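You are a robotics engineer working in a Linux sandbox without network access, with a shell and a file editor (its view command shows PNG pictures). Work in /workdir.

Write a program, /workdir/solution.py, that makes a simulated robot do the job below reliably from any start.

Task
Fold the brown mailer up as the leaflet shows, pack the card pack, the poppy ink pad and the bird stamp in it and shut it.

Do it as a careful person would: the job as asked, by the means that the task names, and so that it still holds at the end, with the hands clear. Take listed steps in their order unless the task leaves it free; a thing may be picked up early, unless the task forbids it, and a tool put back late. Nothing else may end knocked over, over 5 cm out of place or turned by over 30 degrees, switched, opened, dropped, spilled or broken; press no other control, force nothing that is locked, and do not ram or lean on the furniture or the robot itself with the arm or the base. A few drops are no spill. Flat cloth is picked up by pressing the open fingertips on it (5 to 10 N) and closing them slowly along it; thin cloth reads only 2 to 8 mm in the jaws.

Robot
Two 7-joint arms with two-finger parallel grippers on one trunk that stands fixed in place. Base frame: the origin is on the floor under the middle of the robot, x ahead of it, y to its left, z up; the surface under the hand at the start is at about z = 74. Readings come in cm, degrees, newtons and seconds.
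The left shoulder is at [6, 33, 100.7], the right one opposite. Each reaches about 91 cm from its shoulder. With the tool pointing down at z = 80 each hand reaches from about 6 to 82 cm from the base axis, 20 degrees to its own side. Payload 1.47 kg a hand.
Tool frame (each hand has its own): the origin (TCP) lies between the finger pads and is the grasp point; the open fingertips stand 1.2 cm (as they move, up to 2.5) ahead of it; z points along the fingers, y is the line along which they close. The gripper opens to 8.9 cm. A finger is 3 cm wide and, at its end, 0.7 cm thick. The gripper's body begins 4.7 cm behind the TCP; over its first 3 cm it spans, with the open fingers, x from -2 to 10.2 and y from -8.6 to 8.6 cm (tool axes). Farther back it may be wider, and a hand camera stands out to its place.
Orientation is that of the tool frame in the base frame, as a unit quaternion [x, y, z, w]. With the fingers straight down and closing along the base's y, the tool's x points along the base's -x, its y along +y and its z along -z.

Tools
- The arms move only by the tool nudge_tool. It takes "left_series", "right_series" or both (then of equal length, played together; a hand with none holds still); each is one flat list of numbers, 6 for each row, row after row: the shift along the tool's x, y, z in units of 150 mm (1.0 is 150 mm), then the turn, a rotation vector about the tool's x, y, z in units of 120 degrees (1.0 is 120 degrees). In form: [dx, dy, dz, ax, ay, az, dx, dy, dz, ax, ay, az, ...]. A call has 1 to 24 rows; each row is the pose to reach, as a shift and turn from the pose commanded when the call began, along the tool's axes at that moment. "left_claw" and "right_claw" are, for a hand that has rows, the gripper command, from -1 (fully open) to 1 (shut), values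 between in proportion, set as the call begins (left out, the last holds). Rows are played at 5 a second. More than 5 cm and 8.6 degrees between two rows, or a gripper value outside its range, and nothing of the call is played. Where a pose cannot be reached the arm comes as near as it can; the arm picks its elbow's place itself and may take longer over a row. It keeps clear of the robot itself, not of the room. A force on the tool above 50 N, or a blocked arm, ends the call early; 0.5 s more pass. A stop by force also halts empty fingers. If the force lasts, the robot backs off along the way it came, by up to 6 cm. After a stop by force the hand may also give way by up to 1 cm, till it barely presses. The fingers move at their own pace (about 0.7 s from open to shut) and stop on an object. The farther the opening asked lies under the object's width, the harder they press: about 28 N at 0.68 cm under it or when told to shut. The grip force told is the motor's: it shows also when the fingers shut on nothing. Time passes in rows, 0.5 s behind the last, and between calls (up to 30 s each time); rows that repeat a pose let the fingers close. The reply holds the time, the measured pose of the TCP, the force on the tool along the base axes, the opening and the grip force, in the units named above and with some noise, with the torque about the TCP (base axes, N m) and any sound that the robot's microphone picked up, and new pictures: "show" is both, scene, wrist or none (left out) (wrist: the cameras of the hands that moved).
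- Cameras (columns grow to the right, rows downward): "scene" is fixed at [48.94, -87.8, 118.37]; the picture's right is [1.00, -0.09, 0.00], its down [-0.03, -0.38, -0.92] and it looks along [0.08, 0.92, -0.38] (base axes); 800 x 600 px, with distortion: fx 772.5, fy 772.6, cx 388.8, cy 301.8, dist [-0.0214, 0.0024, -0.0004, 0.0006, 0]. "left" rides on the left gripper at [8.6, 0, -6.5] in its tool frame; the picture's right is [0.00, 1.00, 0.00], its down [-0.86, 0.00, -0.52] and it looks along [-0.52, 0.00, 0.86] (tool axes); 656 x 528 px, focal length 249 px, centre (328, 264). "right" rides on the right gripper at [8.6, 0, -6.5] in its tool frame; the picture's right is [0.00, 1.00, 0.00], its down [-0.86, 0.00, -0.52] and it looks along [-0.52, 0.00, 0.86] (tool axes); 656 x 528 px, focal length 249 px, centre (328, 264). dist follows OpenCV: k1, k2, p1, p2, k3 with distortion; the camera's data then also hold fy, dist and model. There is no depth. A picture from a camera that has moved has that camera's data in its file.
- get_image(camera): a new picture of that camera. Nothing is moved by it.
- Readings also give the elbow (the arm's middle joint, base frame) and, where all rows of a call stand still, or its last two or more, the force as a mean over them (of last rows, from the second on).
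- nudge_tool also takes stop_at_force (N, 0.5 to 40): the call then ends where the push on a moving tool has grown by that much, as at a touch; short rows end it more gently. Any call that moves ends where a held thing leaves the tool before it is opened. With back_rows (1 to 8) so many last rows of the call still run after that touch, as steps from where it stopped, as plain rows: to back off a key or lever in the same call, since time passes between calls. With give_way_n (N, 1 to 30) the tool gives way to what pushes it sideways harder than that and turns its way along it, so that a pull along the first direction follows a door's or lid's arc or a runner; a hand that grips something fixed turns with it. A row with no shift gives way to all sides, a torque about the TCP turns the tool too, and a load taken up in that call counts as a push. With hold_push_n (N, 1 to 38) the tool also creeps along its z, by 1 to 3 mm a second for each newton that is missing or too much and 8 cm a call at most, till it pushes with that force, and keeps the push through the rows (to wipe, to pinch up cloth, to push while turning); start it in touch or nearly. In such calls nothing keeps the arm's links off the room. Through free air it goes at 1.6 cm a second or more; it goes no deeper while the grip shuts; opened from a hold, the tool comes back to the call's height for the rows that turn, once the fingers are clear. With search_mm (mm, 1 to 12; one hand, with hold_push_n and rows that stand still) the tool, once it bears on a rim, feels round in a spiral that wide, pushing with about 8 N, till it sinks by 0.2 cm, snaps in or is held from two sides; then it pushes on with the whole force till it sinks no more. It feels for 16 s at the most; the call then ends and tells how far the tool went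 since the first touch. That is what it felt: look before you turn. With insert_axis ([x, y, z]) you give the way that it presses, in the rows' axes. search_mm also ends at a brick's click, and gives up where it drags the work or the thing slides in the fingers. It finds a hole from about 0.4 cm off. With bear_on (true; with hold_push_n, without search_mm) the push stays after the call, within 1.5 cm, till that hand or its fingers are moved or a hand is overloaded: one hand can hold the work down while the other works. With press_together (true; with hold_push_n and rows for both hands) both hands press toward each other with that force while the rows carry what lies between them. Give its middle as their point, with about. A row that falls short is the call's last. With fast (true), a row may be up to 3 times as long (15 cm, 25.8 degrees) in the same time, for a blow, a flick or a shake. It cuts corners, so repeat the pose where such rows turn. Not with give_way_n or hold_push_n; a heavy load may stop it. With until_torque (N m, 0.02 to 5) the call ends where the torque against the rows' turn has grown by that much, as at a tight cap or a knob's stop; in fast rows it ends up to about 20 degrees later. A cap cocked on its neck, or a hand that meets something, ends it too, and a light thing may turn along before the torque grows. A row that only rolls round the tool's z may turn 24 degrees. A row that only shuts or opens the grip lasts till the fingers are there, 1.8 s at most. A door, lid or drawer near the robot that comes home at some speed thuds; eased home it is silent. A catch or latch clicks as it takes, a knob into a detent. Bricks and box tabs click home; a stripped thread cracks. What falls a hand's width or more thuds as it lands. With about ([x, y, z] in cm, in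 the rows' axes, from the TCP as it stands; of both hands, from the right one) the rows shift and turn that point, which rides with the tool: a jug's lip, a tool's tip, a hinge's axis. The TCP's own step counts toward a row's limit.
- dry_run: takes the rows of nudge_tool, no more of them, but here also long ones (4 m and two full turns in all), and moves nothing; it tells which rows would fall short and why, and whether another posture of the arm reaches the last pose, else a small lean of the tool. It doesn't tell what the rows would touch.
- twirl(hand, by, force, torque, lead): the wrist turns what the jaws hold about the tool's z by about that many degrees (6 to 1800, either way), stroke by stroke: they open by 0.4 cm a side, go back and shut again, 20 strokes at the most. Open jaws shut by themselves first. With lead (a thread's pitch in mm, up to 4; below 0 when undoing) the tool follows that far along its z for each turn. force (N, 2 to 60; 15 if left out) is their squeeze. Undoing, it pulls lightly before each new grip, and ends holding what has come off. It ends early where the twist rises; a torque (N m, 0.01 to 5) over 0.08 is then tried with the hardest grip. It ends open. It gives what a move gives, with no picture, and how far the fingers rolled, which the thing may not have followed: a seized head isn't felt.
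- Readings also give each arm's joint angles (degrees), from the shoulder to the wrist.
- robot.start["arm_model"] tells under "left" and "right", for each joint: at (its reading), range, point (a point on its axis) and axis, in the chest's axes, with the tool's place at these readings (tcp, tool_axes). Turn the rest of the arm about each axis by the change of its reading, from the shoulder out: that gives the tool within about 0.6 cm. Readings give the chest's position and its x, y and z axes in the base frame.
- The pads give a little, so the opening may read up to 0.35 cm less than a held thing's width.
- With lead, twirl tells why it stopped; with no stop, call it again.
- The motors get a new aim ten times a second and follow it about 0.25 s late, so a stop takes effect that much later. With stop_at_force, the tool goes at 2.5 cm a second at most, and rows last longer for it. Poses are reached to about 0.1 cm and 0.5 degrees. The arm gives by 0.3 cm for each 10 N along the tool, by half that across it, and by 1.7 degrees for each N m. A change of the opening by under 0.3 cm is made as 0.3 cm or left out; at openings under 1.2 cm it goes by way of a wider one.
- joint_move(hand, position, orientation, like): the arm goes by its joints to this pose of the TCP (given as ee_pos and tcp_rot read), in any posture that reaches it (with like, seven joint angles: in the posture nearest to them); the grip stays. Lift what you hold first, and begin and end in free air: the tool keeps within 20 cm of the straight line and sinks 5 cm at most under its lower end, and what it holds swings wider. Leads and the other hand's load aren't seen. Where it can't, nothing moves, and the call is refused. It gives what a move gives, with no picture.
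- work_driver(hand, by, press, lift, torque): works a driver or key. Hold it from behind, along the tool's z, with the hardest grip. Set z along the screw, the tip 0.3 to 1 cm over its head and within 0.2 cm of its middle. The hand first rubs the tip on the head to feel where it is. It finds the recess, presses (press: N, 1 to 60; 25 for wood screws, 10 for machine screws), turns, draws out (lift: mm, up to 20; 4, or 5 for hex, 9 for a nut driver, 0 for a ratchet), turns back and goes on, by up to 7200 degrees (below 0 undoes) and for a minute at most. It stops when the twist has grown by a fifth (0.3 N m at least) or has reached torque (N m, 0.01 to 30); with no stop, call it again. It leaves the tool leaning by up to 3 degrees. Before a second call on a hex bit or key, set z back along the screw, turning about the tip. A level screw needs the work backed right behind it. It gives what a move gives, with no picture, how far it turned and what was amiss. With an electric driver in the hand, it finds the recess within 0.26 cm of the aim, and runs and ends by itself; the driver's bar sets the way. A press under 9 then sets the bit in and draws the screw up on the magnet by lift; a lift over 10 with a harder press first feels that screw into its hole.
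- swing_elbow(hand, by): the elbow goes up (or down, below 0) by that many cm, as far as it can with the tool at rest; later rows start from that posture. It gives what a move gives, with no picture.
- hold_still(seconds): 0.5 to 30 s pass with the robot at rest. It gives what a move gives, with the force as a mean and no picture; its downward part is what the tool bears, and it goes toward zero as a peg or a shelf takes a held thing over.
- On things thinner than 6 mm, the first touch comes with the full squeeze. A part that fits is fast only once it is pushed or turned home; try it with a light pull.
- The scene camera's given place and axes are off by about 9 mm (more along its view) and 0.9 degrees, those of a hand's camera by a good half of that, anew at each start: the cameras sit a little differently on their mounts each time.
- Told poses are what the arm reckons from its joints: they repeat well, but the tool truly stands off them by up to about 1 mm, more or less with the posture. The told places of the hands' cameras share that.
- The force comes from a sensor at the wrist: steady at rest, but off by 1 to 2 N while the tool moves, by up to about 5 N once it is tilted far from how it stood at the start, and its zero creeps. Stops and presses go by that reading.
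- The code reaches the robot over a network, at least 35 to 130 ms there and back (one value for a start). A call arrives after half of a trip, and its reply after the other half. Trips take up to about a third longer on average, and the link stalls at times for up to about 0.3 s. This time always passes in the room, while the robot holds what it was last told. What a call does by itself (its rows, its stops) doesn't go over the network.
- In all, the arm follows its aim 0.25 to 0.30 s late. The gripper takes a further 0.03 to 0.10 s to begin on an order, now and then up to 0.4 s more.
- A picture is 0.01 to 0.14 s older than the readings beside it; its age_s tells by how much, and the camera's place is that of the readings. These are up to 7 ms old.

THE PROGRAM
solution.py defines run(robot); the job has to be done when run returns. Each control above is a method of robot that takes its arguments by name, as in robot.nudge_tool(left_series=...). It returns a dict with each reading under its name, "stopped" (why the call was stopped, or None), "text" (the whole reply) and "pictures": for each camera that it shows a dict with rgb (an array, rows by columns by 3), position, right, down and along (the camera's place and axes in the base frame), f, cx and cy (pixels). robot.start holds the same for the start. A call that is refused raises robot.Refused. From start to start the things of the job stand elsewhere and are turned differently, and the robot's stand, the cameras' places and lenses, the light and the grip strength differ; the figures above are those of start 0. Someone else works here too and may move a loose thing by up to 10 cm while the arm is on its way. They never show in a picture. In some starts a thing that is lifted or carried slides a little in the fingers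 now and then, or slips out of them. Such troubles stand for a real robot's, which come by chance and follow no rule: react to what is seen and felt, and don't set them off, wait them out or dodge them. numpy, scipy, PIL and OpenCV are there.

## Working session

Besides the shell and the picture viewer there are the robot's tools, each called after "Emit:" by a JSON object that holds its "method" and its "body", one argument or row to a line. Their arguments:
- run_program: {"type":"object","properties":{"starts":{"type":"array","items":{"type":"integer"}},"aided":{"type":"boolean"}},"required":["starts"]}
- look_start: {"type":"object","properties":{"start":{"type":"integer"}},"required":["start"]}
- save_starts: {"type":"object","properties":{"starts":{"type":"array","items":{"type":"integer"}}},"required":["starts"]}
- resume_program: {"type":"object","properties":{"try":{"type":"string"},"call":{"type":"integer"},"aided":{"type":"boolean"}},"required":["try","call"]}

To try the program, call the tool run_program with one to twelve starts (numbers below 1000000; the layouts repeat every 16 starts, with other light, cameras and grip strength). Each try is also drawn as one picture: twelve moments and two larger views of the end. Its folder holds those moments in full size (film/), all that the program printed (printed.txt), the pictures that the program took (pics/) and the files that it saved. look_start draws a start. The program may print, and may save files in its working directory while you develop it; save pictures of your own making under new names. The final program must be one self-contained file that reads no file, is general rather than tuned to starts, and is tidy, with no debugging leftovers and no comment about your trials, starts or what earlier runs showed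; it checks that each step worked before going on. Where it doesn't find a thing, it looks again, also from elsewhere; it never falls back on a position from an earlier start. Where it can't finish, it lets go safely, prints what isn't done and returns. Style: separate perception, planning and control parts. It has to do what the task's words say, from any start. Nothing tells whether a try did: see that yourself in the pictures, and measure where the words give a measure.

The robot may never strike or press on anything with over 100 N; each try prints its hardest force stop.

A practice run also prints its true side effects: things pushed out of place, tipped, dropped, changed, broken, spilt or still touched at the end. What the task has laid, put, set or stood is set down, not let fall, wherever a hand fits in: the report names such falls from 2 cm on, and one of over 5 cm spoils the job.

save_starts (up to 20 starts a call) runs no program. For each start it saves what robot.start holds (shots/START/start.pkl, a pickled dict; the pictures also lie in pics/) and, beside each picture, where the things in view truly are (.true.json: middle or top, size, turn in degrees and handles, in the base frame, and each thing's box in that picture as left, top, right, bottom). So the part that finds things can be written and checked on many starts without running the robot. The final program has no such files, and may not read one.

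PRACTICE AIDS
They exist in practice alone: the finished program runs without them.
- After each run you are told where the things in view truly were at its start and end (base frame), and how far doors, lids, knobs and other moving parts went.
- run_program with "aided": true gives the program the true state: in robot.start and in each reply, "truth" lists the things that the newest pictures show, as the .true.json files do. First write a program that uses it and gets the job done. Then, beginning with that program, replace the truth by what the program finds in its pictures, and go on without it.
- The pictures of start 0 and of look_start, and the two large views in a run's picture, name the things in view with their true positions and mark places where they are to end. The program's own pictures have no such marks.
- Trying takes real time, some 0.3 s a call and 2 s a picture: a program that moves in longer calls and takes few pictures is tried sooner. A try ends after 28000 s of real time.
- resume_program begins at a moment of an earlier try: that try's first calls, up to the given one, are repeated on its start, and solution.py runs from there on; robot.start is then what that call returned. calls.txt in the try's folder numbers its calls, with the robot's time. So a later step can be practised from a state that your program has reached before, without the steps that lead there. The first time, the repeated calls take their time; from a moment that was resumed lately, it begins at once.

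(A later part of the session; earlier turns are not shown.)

```bash
cd /workdir && ls && cat src/a_geo.py && cat src/b_ctl.py
```

```text
__pycache__
dev
lg.sh
mk.sh
pics
runs
sh.sh
shots
solution.py
src
start0
util.py
v
import cv2
import numpy as np
from scipy.spatial.transform import Rotation


# ======================================================================
# Geometry
# ======================================================================

HANDS = ("left", "right")
SIDE = {"left": -1, "right": 1}
OTHER = {"left": "right", "right": "left"}
UP = np.array([0.0, 0.0, 1.0])
TOOL_DOWN = np.diag([-1.0, 1.0, -1.0])


def sin(degrees):
    return np.sin(np.radians(degrees))


def cos(degrees):
    return np.cos(np.radians(degrees))


def unit(vector):
    vector = np.asarray(vector, float)
    return vector / np.linalg.norm(vector)


def turn_about(axis, degrees):
    return Rotation.from_rotvec(unit(axis) * np.radians(degrees)).as_matrix()


def angle_between(first, second):
    return np.degrees(Rotation.from_matrix(first.T @ second).magnitude())


def tip_ahead(opening):
    """How far the fingertips stand ahead of the TCP at this opening."""
    return 5.5 * np.sqrt(1 - ((opening / 2 - 0.9) / 5.5) ** 2) - 2.99


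class Pose:
    """Place and axes of a tool in the base frame."""

    def __init__(self, place, axes):
        self.place = np.asarray(place, float)
        self.axes = axes

    def shifted(self, shift):
        return Pose(self.place + np.asarray(shift, float), self.axes)

    def raised(self, height):
        return self.shifted(UP * height)

    def backed(self, distance):
        return self.shifted(-distance * self.axes[:, 2])

    def turned(self, pivot, axis, degrees):
        turn = turn_about(axis, degrees)
        return Pose(pivot + turn @ (self.place - pivot), turn @ self.axes)

    def pushing(self, force):
        """The aim that makes the yielding arm push with this force from here."""
        force = np.asarray(force, float)
        along = (force @ self.axes[:, 2]) * self.axes[:, 2]
        return self.shifted(0.045 * along + 0.09 * (force - along))

    def tip(self, opening=0.0):
        return self.place + tip_ahead(opening) * self.axes[:, 2]


class Frame:
    """Axes on the table top. For the mailer: origin under the middle of its
    floor, X to the right, Y toward the lid."""

    def __init__(self, x, y, yaw, z):
        self.origin = np.array([x, y, z], float)
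        self.yaw = yaw
        self.axes = turn_about(UP, yaw)

    def point(self, *local):
        return self.origin + self.vector(*local)

    def vector(self, *local):
        return self.axes @ np.array(local, float)

    def local(self, point):
        return (np.asarray(point) - self.origin) @ self.axes

    def hand(self, hand, tip, lean=(0, 0), spin=0, opening=0.0):
        """The pose that puts the middle of the fingertips at a local point.

        lean: degrees by which the wrist leans toward local X and Y.
        spin: 0 has the hand's camera toward -Y, 90 toward the other arm.
        """
        tilt = Rotation.from_rotvec(np.radians([-lean[1], lean[0], 0])).as_matrix()
        axes = self.axes @ tilt @ turn_about(UP, 90 - SIDE[hand] * spin) @ TOOL_DOWN
        return Pose(self.point(*tip) - tip_ahead(opening) * axes[:, 2], axes)

    def touch(self, hand, spot, lean=(0, 0), spin=0, opening=0.0):
        """Like hand, but the height is that of the fingers' lowest corner."""
        pose = self.hand(hand, spot, lean, spin, opening)
        return pose.raised(1.5 * abs(pose.axes[2, 0]) + (opening / 2 + 0.7) * abs(pose.axes[2, 1]))


# ======================================================================
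# The mailer
# ======================================================================

CARD = 0.3
HALF_LENGTH = 9.83
HALF_DEPTH = 6.15
EAR_HINGE = 9.49
WING_HINGE = 8.62
WALL = 7.25
LID_HINGE = 13.48
TUCK_HINGE = 25.38


def mirrored(half):
    return half + [(-x, y) for x, y in reversed(half)]


def panel_table():
    """name: (parent, point on the hinge, hinge axis, outline in the flat blank)."""
    panels = {
        "floor": (None, None, None, mirrored([(HALF_LENGTH, -HALF_DEPTH), (HALF_LENGTH, HALF_DEPTH)])),
        "front wall": ("floor", (0, -HALF_DEPTH), (-1, 0), mirrored(
            [(0.4, -12.35), (0.85, -12.7), (1.05, -13.35), (EAR_HINGE, -13.35), (EAR_HINGE, -HALF_DEPTH)])),
        "back wall": ("floor", (0, HALF_DEPTH), (1, 0), mirrored([(EAR_HINGE, HALF_DEPTH), (EAR_HINGE, LID_HINGE)])),
        "lid": ("back wall", (0, LID_HINGE), (1, 0), mirrored([(WING_HINGE, LID_HINGE), (WING_HINGE, TUCK_HINGE)])),
        "tuck flap": ("lid", (0, TUCK_HINGE), (1, 0), mirrored(
            [(8.3, TUCK_HINGE), (8.3, 30.4), (8.05, 31.35), (7.35, 32.05), (6.4, 32.3)])),
    }
    ear = [(EAR_HINGE, 6.45), (14.8, 6.45), (15.15, 6.9), (15.15, 11.65), (12.7, 13.0), (EAR_HINGE, 13.2)]
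    right = {
        "front ear": ("front wall", EAR_HINGE, [(x, -y) for x, y in reversed(ear)]),
        "back ear": ("back wall", EAR_HINGE, ear),
        "lid wing": ("lid", WING_HINGE, [(WING_HINGE, 13.7), (9.6, 13.8), (10.8, 14.2), (12, 15), (13.3, 16.3),
                                         (14.4, 17.8), (15.15, 19), (15.15, 22.6), (WING_HINGE, 25.05)]),
        "outer wall": ("floor", HALF_LENGTH, [(HALF_LENGTH, -6.25), (17.14, -6.25), (17.14, 6.25), (HALF_LENGTH, 6.25)]),
        "wall top": ("outer wall", 17.14, [(17.14, -5.9), (17.82, -5.9), (17.82, 5.9), (17.14, 5.9)]),
        "inner wall": ("wall top", 17.82, [(17.82, -5.9), (24.9, -5.55), (24.9, 5.55), (17.82, 5.9)]),
    }
    for hand, side in SIDE.items():
        for name, (parent, hinge, outline) in right.items():
            parent = f"{hand} {parent}" if parent in right else parent
            panels[f"{hand} {name}"] = (parent, (side * hinge, 0), (0, -side),
                                        [(side * x, y) for x, y in outline[::side]])
    return panels


PANELS = panel_table()


def fold(angles):
    """name: (turn, shift) that takes a point of the flat blank to its folded place."""
    placed = {}
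    for name, (parent, hinge, axis, _) in PANELS.items():
        if parent is None:
            placed[name] = (np.eye(3), np.zeros(3))
            continue
        turn = turn_about((*axis, 0), angles.get(name, 0.0))
        pivot = np.array([*hinge, CARD / 2])
        outer, shift = placed[parent]
        placed[name] = (outer @ turn, outer @ (pivot - turn @ pivot) + shift)
    return placed


# ======================================================================
# Control
# ======================================================================

class Trouble(Exception):
    """A step did not go as planned."""


def lean_and_heading(hand, axes):
    """Splits a tool's orientation into a lean from upright and a heading that
    runs on without a jump over the wrist's range."""
    across = np.cross(-UP, axes[:, 2])
    size = np.linalg.norm(across)
    lean = across / size * np.arctan2(size, -axes[2, 2]) if size > 1e-9 else np.zeros(3)
    level = Rotation.from_rotvec(-lean).as_matrix() @ axes @ TOOL_DOWN.T
    heading = -SIDE[hand] * np.degrees(np.arctan2(level[1, 0], level[0, 0]))
    return lean, -SIDE[hand] * ((heading + 50) % 360 - 50)


def rows_through(hand, start, poses, step, swing=8.0):
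    """Rows from start through the poses, no longer than step cm and swing degrees."""
    rows = []
    for goal in poses:
        lean0, heading0 = lean_and_heading(hand, start.axes)
        lean1, heading1 = lean_and_heading(hand, goal.axes)
        turn = np.hypot(np.degrees(np.linalg.norm(lean1 - lean0)), heading1 - heading0)
        count = max(1, int(np.ceil(max(np.linalg.norm(goal.place - start.place) / step, turn / swing))))
        while True:
            leg = [Pose(start.place + (goal.place - start.place) * share,
                        Rotation.from_rotvec(lean0 + (lean1 - lean0) * share).as_matrix()
                        @ turn_about(UP, heading0 + (heading1 - heading0) * share) @ TOOL_DOWN)
                   for share in np.linspace(0, 1, count + 1)]
            if max(angle_between(a.axes, b.axes) for a, b in zip(leg, leg[1:])) <= swing + 0.3:
                break
            count += 1
        rows += leg[1:]
        start = goal
    return rows


class Arms:
    """Moves the two hands through poses given in the base frame."""

    def __init__(self, robot):
        self.robot = robot
        self.reply = robot.start
        self.aim = {hand: self.pose(hand) for hand in HANDS}

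    def pose(self, hand):
        return Pose(self.reply[f"{hand}_ee_pos"], Rotation.from_quat(self.reply[f"{hand}_tcp_rot"]).as_matrix())

    def force(self, hand):
        return np.array(self.reply[f"{hand}_ft_force"], float)

    def opening(self, hand):
        return self.reply[f"{hand}_width"]

    def picture(self, camera):
        return self.call("get_image", camera=camera)["pictures"][camera]

    def call(self, name, **arguments):
        try:
            reply = getattr(self.robot, name)(**arguments)
        except self.robot.Refused as refusal:
            raise Trouble(f"the robot refused {name}: {refusal}") from refusal
        self.reply = {**self.reply, **reply}
        return reply

    def wait(self, seconds):
        self.call("hold_still", seconds=seconds)

    def move(self, paths, step=4.5, openings=None, **options):
        """Takes each hand in paths through its poses. True if a force stop that
        was asked for ended the move; any other early end raises Trouble."""
        rows = {hand: rows_through(hand, self.aim[hand], poses, step) for hand, poses in paths.items()}
        for hand, opening in (openings or {}).items():
            options[f"{hand}_claw"] = float(np.clip(1 - 2 * opening / 8.9, -1, 1))
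        while any(rows.values()):
            count = min(24, max(len(left_over) for left_over in rows.values()))
            batch = {hand: (left_over + [(left_over or [self.aim[hand]])[-1]] * count)[:count]
                     for hand, left_over in rows.items()}
            series = {f"{hand}_series": self.series(hand, poses) for hand, poses in batch.items()}
            reply = self.call("nudge_tool", **series, **options)
            short = [f"{key}: {reply[key]}" for key in reply if key.endswith("the arm can")]
            stopped = reply["stopped"] or ""
            if not stopped and not short:
                self.aim.update({hand: poses[-1] for hand, poses in batch.items()})
                rows = {hand: left_over[count:] for hand, left_over in rows.items()}
                continue
            self.aim.update({hand: self.pose(hand) for hand in rows})
            if "as much as was asked" in stopped:
                return True
            if "held thing" not in stopped:
                raise Trouble(stopped or short[0])
            done = int(stopped.split("row ")[1].split()[0])
            rows = {hand: rows_through(hand, self.aim[hand], [batch[hand][done - 1]], step) + left_over[done:]
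                    for hand, left_over in rows.items()}
        return False

    def series(self, hand, poses):
        start = self.aim[hand]
        numbers = []
        for pose in poses:
            numbers += list(start.axes.T @ (pose.place - start.place) / 15)
            numbers += list(np.degrees(Rotation.from_matrix(start.axes.T @ pose.axes).as_rotvec()) / 120)
        return [float(number) for number in numbers]

    def go(self, hand, *poses, opening=None, **options):
        return self.move({hand: poses}, openings=None if opening is None else {hand: opening}, **options)

    def grip(self, hand, opening, rows=3):
        self.go(hand, *[self.aim[hand]] * rows, opening=opening)
        return self.opening(hand)

    def take_posture(self, hand, joints):
        """Puts the elbow back near this posture while the tool keeps its pose."""
        pose = self.aim[hand]
        self.call("joint_move", hand=hand, position=[float(v) for v in pose.place], like=[float(v) for v in joints],
                  orientation=[float(v) for v in Rotation.from_matrix(pose.axes).as_quat()])
        self.aim[hand] = self.pose(hand)
```

```bash
cd /workdir && cat dev/dbg.py dev/s2.py dev/s3.py dev/r.py mk.sh lg.sh sh.sh; ls tries 2>/dev/null | tail -5; ls
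```

```text
# ---------------- dev only ----------------
import builtins, pickle
def print(*a,**k):
    if globals().get('MOCK'): return builtins.print(*a,**k)
    with open('log.txt','a') as f: builtins.print(*a,file=f,**k)
def r1(v): return '['+' '.join(f'{x:.1f}' for x in v)+']'
def r0(v): return '['+' '.join(f'{x:.0f}' for x in v)+']'
SH={'front wall':'F','back wall':'B','left front ear':'lfe','right front ear':'rfe','left back ear':'lbe','right back ear':'rbe','left outer wall':'lo','left wall top':'lt','left inner wall':'li','right outer wall':'ro','right wall top':'rt','right inner wall':'ri','lid':'lid','left lid wing':'lw','right lid wing':'rw','tuck flap':'tk'}
TRUTH={}; SEEN=set(); OLD={}; EXTRA=[]
def note_truth(rep):
    t=rep.get('truth')
    if t:
        SEEN.clear()
        for x in t: n=x['name'].replace('brown mailer ',''); TRUTH[n]=x; SEEN.add(n)
_call=Arms.call
def _dbg_call(s,name,**a):
    rep=_call(s,name,**a); note_truth(rep); s.calls=getattr(s,'calls',0)+1
    for k,v in rep.items():
        if any(x in k for x in ('sound','heard','micro')): EXTRA.append(f'{k}:{v}@{rep.get("t")}')
    return rep
Arms.call=_dbg_call
def true_frame():
    m=TRUTH['brown mailer']; return Frame(m['centre'][0],m['centre'][1],m['yaw'],74.0)
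def log(arms,tag,hands='lr',m=None):
    if 'brown mailer' not in TRUTH and m is None: return print(tag,arms.reply['t'])
    m=m or true_frame(); o=f"{tag} #{getattr(arms,'calls',0)} t{arms.reply['t']:.0f}"
    for h in HANDS:
        if h[0] not in hands: continue
        w=arms.opening(h); o+=f" |{h[0]}{r1(m.local(arms.pose(h).tip(w)))} F{r1(arms.force(h)@m.axes)}"+(f' w{w}' if w>.1 else '')
    if 'brown mailer' in TRUTH:
        cur={SH.get(k,k):round(v['now']) for k,v in TRUTH.items() if 'now' in v}
        t=TRUTH['brown mailer']; cur['c']=(*t['centre'],t['yaw'],t['tilt'])
        ch={k:v for k,v in cur.items() if v!=OLD.get(k,0) and (k=='c' or abs(v-OLD.get(k,0))>1)}
        OLD.update(ch); o+=' | '+' '.join(f'{k}={v}' for k,v in ch.items()).replace(', ',',')
    print(o,*EXTRA); EXTRA.clear()
def keep(arms,name,*cams):
    if globals().get('MOCK'): return
    for c in cams or ('scene',): cv2.imwrite(f'k_{name}_{c}.png',arms.picture(c)['rgb'][...,::-1])
def guarded(f):
    def run(robot):
        arms=Arms(robot); note_truth(robot.start)
        try: f(arms)
        except Trouble as e:
            print('TROUBLE',str(e)[:200],r0(arms.reply['left_joint angles']),r0(arms.reply['right_joint angles'])); log(arms,'ABORT'); keep(arms,'z')
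    return run

EDGE=40.0
def mix(t,ts,vs):
    vs=np.array(vs,float); return np.interp(t,ts,vs) if vs.ndim==1 else np.array([np.interp(t,ts,c) for c in vs.T])
def down(n): return (0,0,-n)
def drag0(a):
    home(a,'left'); home(a,'right'); log(a,'posture')
    m=true_frame(); T=lambda Y,Z: m.touch('left',(0,Y,Z),opening=8.9)
    a.move({'left':[T(4,8),T(4,1)],'right':[m.hand('right',(32,5,20),(20,0),90)]},openings={'left':8.9,'right':0})
    a.go('left',T(4,-.4)); a.go('left',T(-2,-.4),step=.6); a.go('left',T(-2,4)); log(a,'drag','l')
def behind_lid(m,ang,X=9.5,r=14.5):
    gap=1.5*abs(cos(ang))+.7*sin(ang)+.15
    lean=mix(ang,[20,60,90,140],[(75,-3),(74,12),(66,20),(52,12)])
    return m.hand('right',(X,HALF_DEPTH+r*cos(ang)+gap*sin(ang),.15+r*sin(ang)-gap*cos(ang)),lean,90)
def hold_outer(m,Z=.3,Y=-2): return m.touch('left',(-15.2,Y,Z),(-52,0),90,6)
def back_wall(a):
    m=true_frame(); ye=EDGE-m.origin[0]
    S=lambda Z: m.touch('left',(0,ye-4,Z),opening=8.9)
    U=lambda X,Z=2.8: m.hand('right',(X,19.8,Z),(75,-3),90)
    a.move({'left':[S(5),S(1)],'right':[U(20,10),U(19,4)]})
    a.go('left',S(-.8),step=.4); log(a,'seesaw'); keep(a,'a','scene','right')
    a.go('right',U(18),U(10.5),step=2); log(a,'under')
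    H=lambda Z: m.touch('left',(-1,-1.3,Z),opening=8.9)
    a.go('left',S(1.5),step=.6); a.go('left',S(5),H(7),H(3)); a.go('left',H(.3).pushing(down(24)),step=1); log(a,'hold')
    m=true_frame()
    for a0,a1 in ((20,55),(55,96),(96,52)):
        a.go('right',*[behind_lid(m,x) for x in np.linspace(a0,a1,8)]); log(a,f'a{a1}')
    a.go('left',H(.3),H(4)); a.go('left',m.touch('left',(-10,-2,7),(-15,0),70,6),hold_outer(m,5),hold_outer(m,1),opening=6); a.go('left',hold_outer(m).pushing(down(22)),step=1); log(a,'hold2')
    m=true_frame()
    for a0,a1 in ((55,110),(110,143)):
        a.go('right',*[behind_lid(m,x) for x in np.linspace(a0,a1,8)]); log(a,f'a{a1}')
    keep(a,'b'); a.wait(10); log(a,'held')
    a.go('right',*[behind_lid(m,x) for x in np.linspace(143,62,10)]); a.go('right',a.aim['right'].backed(12)); log(a,'free')
def front_wall(a):
    m=true_frame(); X=-4.5; lean=(25,-38); spin=180
    R=m.hand('right',(0,0,0),lean,spin).axes; z=R[:,2]@m.axes; n=R[:,0]@m.axes
    def arc(ang,out=0):
        E=np.array([X,-6.15-7.25*cos(ang),.15+7.25*sin(ang)]); N=np.array([0,-sin(ang),-cos(ang)])
        C=E+1.8*z if ang<50 else np.array([X,-6.15-5.5*cos(ang),.15+5.5*sin(ang)])
        C[0]=X
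        return m.hand('right',C+.15*N-1.5*n-[0,out,0],lean,spin).pushing(m.vector(*(-N*3.5*min(1,ang/15))))
    a.move({'right':[m.hand('right',(28,-2,20),(20,0),130),m.hand('right',(16,-15,14),(5,-25),180),arc(0,2.7).raised(7),arc(0,2.7)],'left':[hold_outer(m,1),hold_outer(m,1,2)]})
    a.go('left',hold_outer(m,.3,2).pushing(down(22)),step=1); log(a,'pre')
    for a0,a1 in ((0,56),(56,142)):
        a.go('right',*[arc(x) for x in np.linspace(a0,a1,12)]); log(a,f'a{a1}')
    a.wait(10); log(a,'held')
    a.go('right',*[arc(x) for x in np.linspace(138,60,8)]); log(a,'back')
    a.move({'left':[hold_outer(m,.3,2),hold_outer(m,.3,2).backed(8),m.hand('left',(-22,-4,16),(-30,0),180)],'right':[a.aim['right'].backed(5),m.hand('right',(16,-15,14),(5,-25),180),m.hand('right',(28,-2,20),(20,0),130)]}); log(a,'free')

def pinch_pose(m,h,X=3.5,Z=3.8,Y=-6.15,w=0): s=SIDE[h]; return m.hand(h,(s*X,Y,Z),(s*28,0),270,w)
def pinch_front(a,h):
    m=true_frame()
    a.go(h,pinch_pose(m,h,13,17,-7),pinch_pose(m,h,6.5,9.5,-6.8),pinch_pose(m,h,Y=-6.3),opening=4)
    a.grip(h,0,4)
    a.go(h,pinch_pose(m,h).pushing(down(4))); log(a,'seat',h[0])
def unpinch(a,h):
    m=true_frame()
    a.grip(h,4); a.go(h,pinch_pose(m,h,7,10,-6.5),pinch_pose(m,h,18,18,-7)); log(a,'unpinch',h[0])
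def ear_poses(m,h,e,spin):
    s=SIDE[h]
    def P(X,Y,Z=2.8): return m.hand(h,(s*X,e*Y,Z),(s*60,0),spin)
    arc=[P(9.49+.4+4*cos(t)+.15*sin(t),6.15-4*sin(t)+1.5+.15*cos(t)) for t in (0,15,30,45,60,75)]
    return [P(18,9.8),P(13.6,9.6)],arc+[P(10,3),P(8.7,2.6),P(7.3,2.6),P(6,2.9)],[P(12,2.4),P(18,2.4)]
def ears(a,h,spin=80):
    s=SIDE[h]
    for e in (1,-1):
        m=true_frame(); pre,push,out=ear_poses(m,h,e,spin if e>0 else 100)
        if e==1: a.go(h,m.hand(h,(s*22,8,9),(s*55,0),spin),opening=0)
        a.go(h,*pre); a.go(h,*push); log(a,f'ear{e}'); a.wait(3)
        a.go(h,*out); log(a,'out')
def side_poses(m,h):
    s=SIDE[h]
    def P(X,Z,ln,w=0,sp=0): return m.hand(h,(s*X,0,Z),(s*ln,0),sp,w)
    def arc(t,r,d,ln,sp): return P(9.83+r*cos(t)+d*sin(t),.15+r*sin(t)-d*cos(t),ln,0,sp)
    def jaws(X,Z,ln,w): return P(X-w/2*cos(ln),Z+w/2*sin(ln),ln,w)
    return P,arc,jaws
def side(a,h,tilt=10):
    m=true_frame(); s=SIDE[h]; o=OTHER[h]; P,arc,jaws=side_poses(m,h); seat=a.aim[o]
    a.move({o:[seat.turned(m.point(-s*9.83,0,0),m.vector(0,-s,0),tilt)],h:[P(24,11,58,0,90),P(28.5,8,58,0,90),P(28,3,58,0,90)]}); log(a,'tilt'); keep(a,'a','scene',h)
    a.go(h,P(22,3,58,0,90)); a.go(o,seat.turned(m.point(-s*9.83,0,0),m.vector(0,-s,0),tilt/2),seat); log(a,'under')
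    a.go(h,arc(25,12.5,1.5,58,90),arc(40,12.3,1.5,54,80),arc(55,12,1.4,46,60),arc(70,11.5,1.2,36,35),arc(85,11,.8,26,10),P(9.6,11,22)); log(a,'up')
    a.go(h,P(8.8,10.7,20),P(8.6,10.4,20),P(8.6,10.4,20),opening=6); log(a,'open')
    a.go(h,jaws(11,7.5,20,6),jaws(10.3,6,20,6),step=1); log(a,'r85'); keep(a,'b','scene',h)
    a.go(h,jaws(10.2,3,20,6),step=1); log(a,'r120')
    a.go(h,jaws(10.15,3,12,4),opening=4); log(a,'w4'); keep(a,'c','scene',h)
    a.go(h,jaws(10.1,3,5,2.3),opening=2.3); log(a,'w2')
    a.go(h,P(9.5,3,0),P(9.5,3,0),P(9.5,3,0),P(9.5,3,0),opening=0); log(a,'shut'); keep(a,'d','scene',h)
    a.grip(h,3); log(a,'open')
    a.go(h,P(9.5,10,0),P(18,16,20)); log(a,'free'); keep(a,'e','scene',h)

HOME_Q={'left':[76,-54,-86,110,-29,75,-90],'right':[0,10,30,120,10,55,-70]}
def home_pose(h): return Frame(48,24,-90,74).hand(h,(-20,-6,26) if h=='left' else (30,-6,26),(SIDE[h]*15,0),90)
def home(a,h):
    a.go(h,home_pose(h)); a.take_posture(h,HOME_Q[h])
@guarded
def run(a):
    a.picture('scene'); m=Frame(47.3,24.4,-90,74)
    a.aim['right']=behind_lid(m,143)
    def look(tag): a.picture('scene'); a.picture('left'); a.picture('right'); log(a,tag,'r')
    for t in (1,2,4,8,15,30):
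        a.wait(t); print(t,np.round(a.force('right')@m.axes,2),np.round(np.array(a.reply['right_wrist_torque'])@m.axes*100,1))
    look('held')
    a.go('right',*[behind_lid(m,x) for x in np.linspace(143,62,10)]); look('off')
    a.wait(15); look('15s')
    for k in range(3):
        a.go('right',*[behind_lid(m,x) for x in np.linspace(62,143,10)]); look('in')
        a.go('right',*[behind_lid(m,x) for x in np.linspace(143,62,10)]); look('off')
    a.go('right',*[behind_lid(m,x) for x in np.linspace(62,120,6)],behind_lid(m,125,8.5,9),behind_lid(m,140,8.5,8.5),behind_lid(m,148,8.5,8.5)); look('148')
    a.go('right',behind_lid(m,156,8.5,8.5)); look('156'); keep(a,'a','scene','right')
    a.go('right',behind_lid(m,125,8.5,9),*[behind_lid(m,x) for x in np.linspace(120,62,6)]); look('off')
#!/bin/bash
cd /workdir; cat src/a_geo.py src/b_ctl.py dev/dbg.py "$@" > solution.py; python3 -m py_compile solution.py
#!/bin/bash
cd /workdir; date; d=$(ls -d runs/* | tail -1); echo $d; find $d -name 'log.txt' -exec cat {} \; | cut -c1-${1:-260}; grep -A12 Traceback $d/printed.txt
#!/bin/bash
# montage of the kept pictures of the last run -> v/m.png ; args: scale, optional name filters
cd /workdir; python3 - "$@" <<'P'
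import sys,glob,cv2,numpy as np
d=sorted(glob.glob('runs/*'))[-1]; a=sys.argv[1:]; s=float(a[0]) if a else .7
fs=sorted(glob.glob(d+'/**/k_*.png',recursive=True))
if a[1:]: fs=[f for f in fs if any(x in f.split('/')[-1] for x in a[1:])]
ims=[]
for f in fs:
    im=cv2.imread(f); im=np.clip(255*(im/255.)**.75,0,255).astype(np.uint8); im=cv2.resize(im,(int(800*s),int(600*s)),interpolation=cv2.INTER_AREA); cv2.putText(im,f.split('/')[-1][2:-4],(4,16),0,.55,(0,255,255),2); ims.append(im)
n=2 if len(ims) in(2,4) else min(3,len(ims))
while len(ims)%n: ims.append(ims[0]*0)
cv2.imwrite('v/m.png',np.vstack([np.hstack(ims[i:i+n]) for i in range(0,len(ims),n)]))
P
__pycache__
dev
lg.sh
mk.sh
pics
runs
sh.sh
shots
solution.py
src
start0
util.py
v
```

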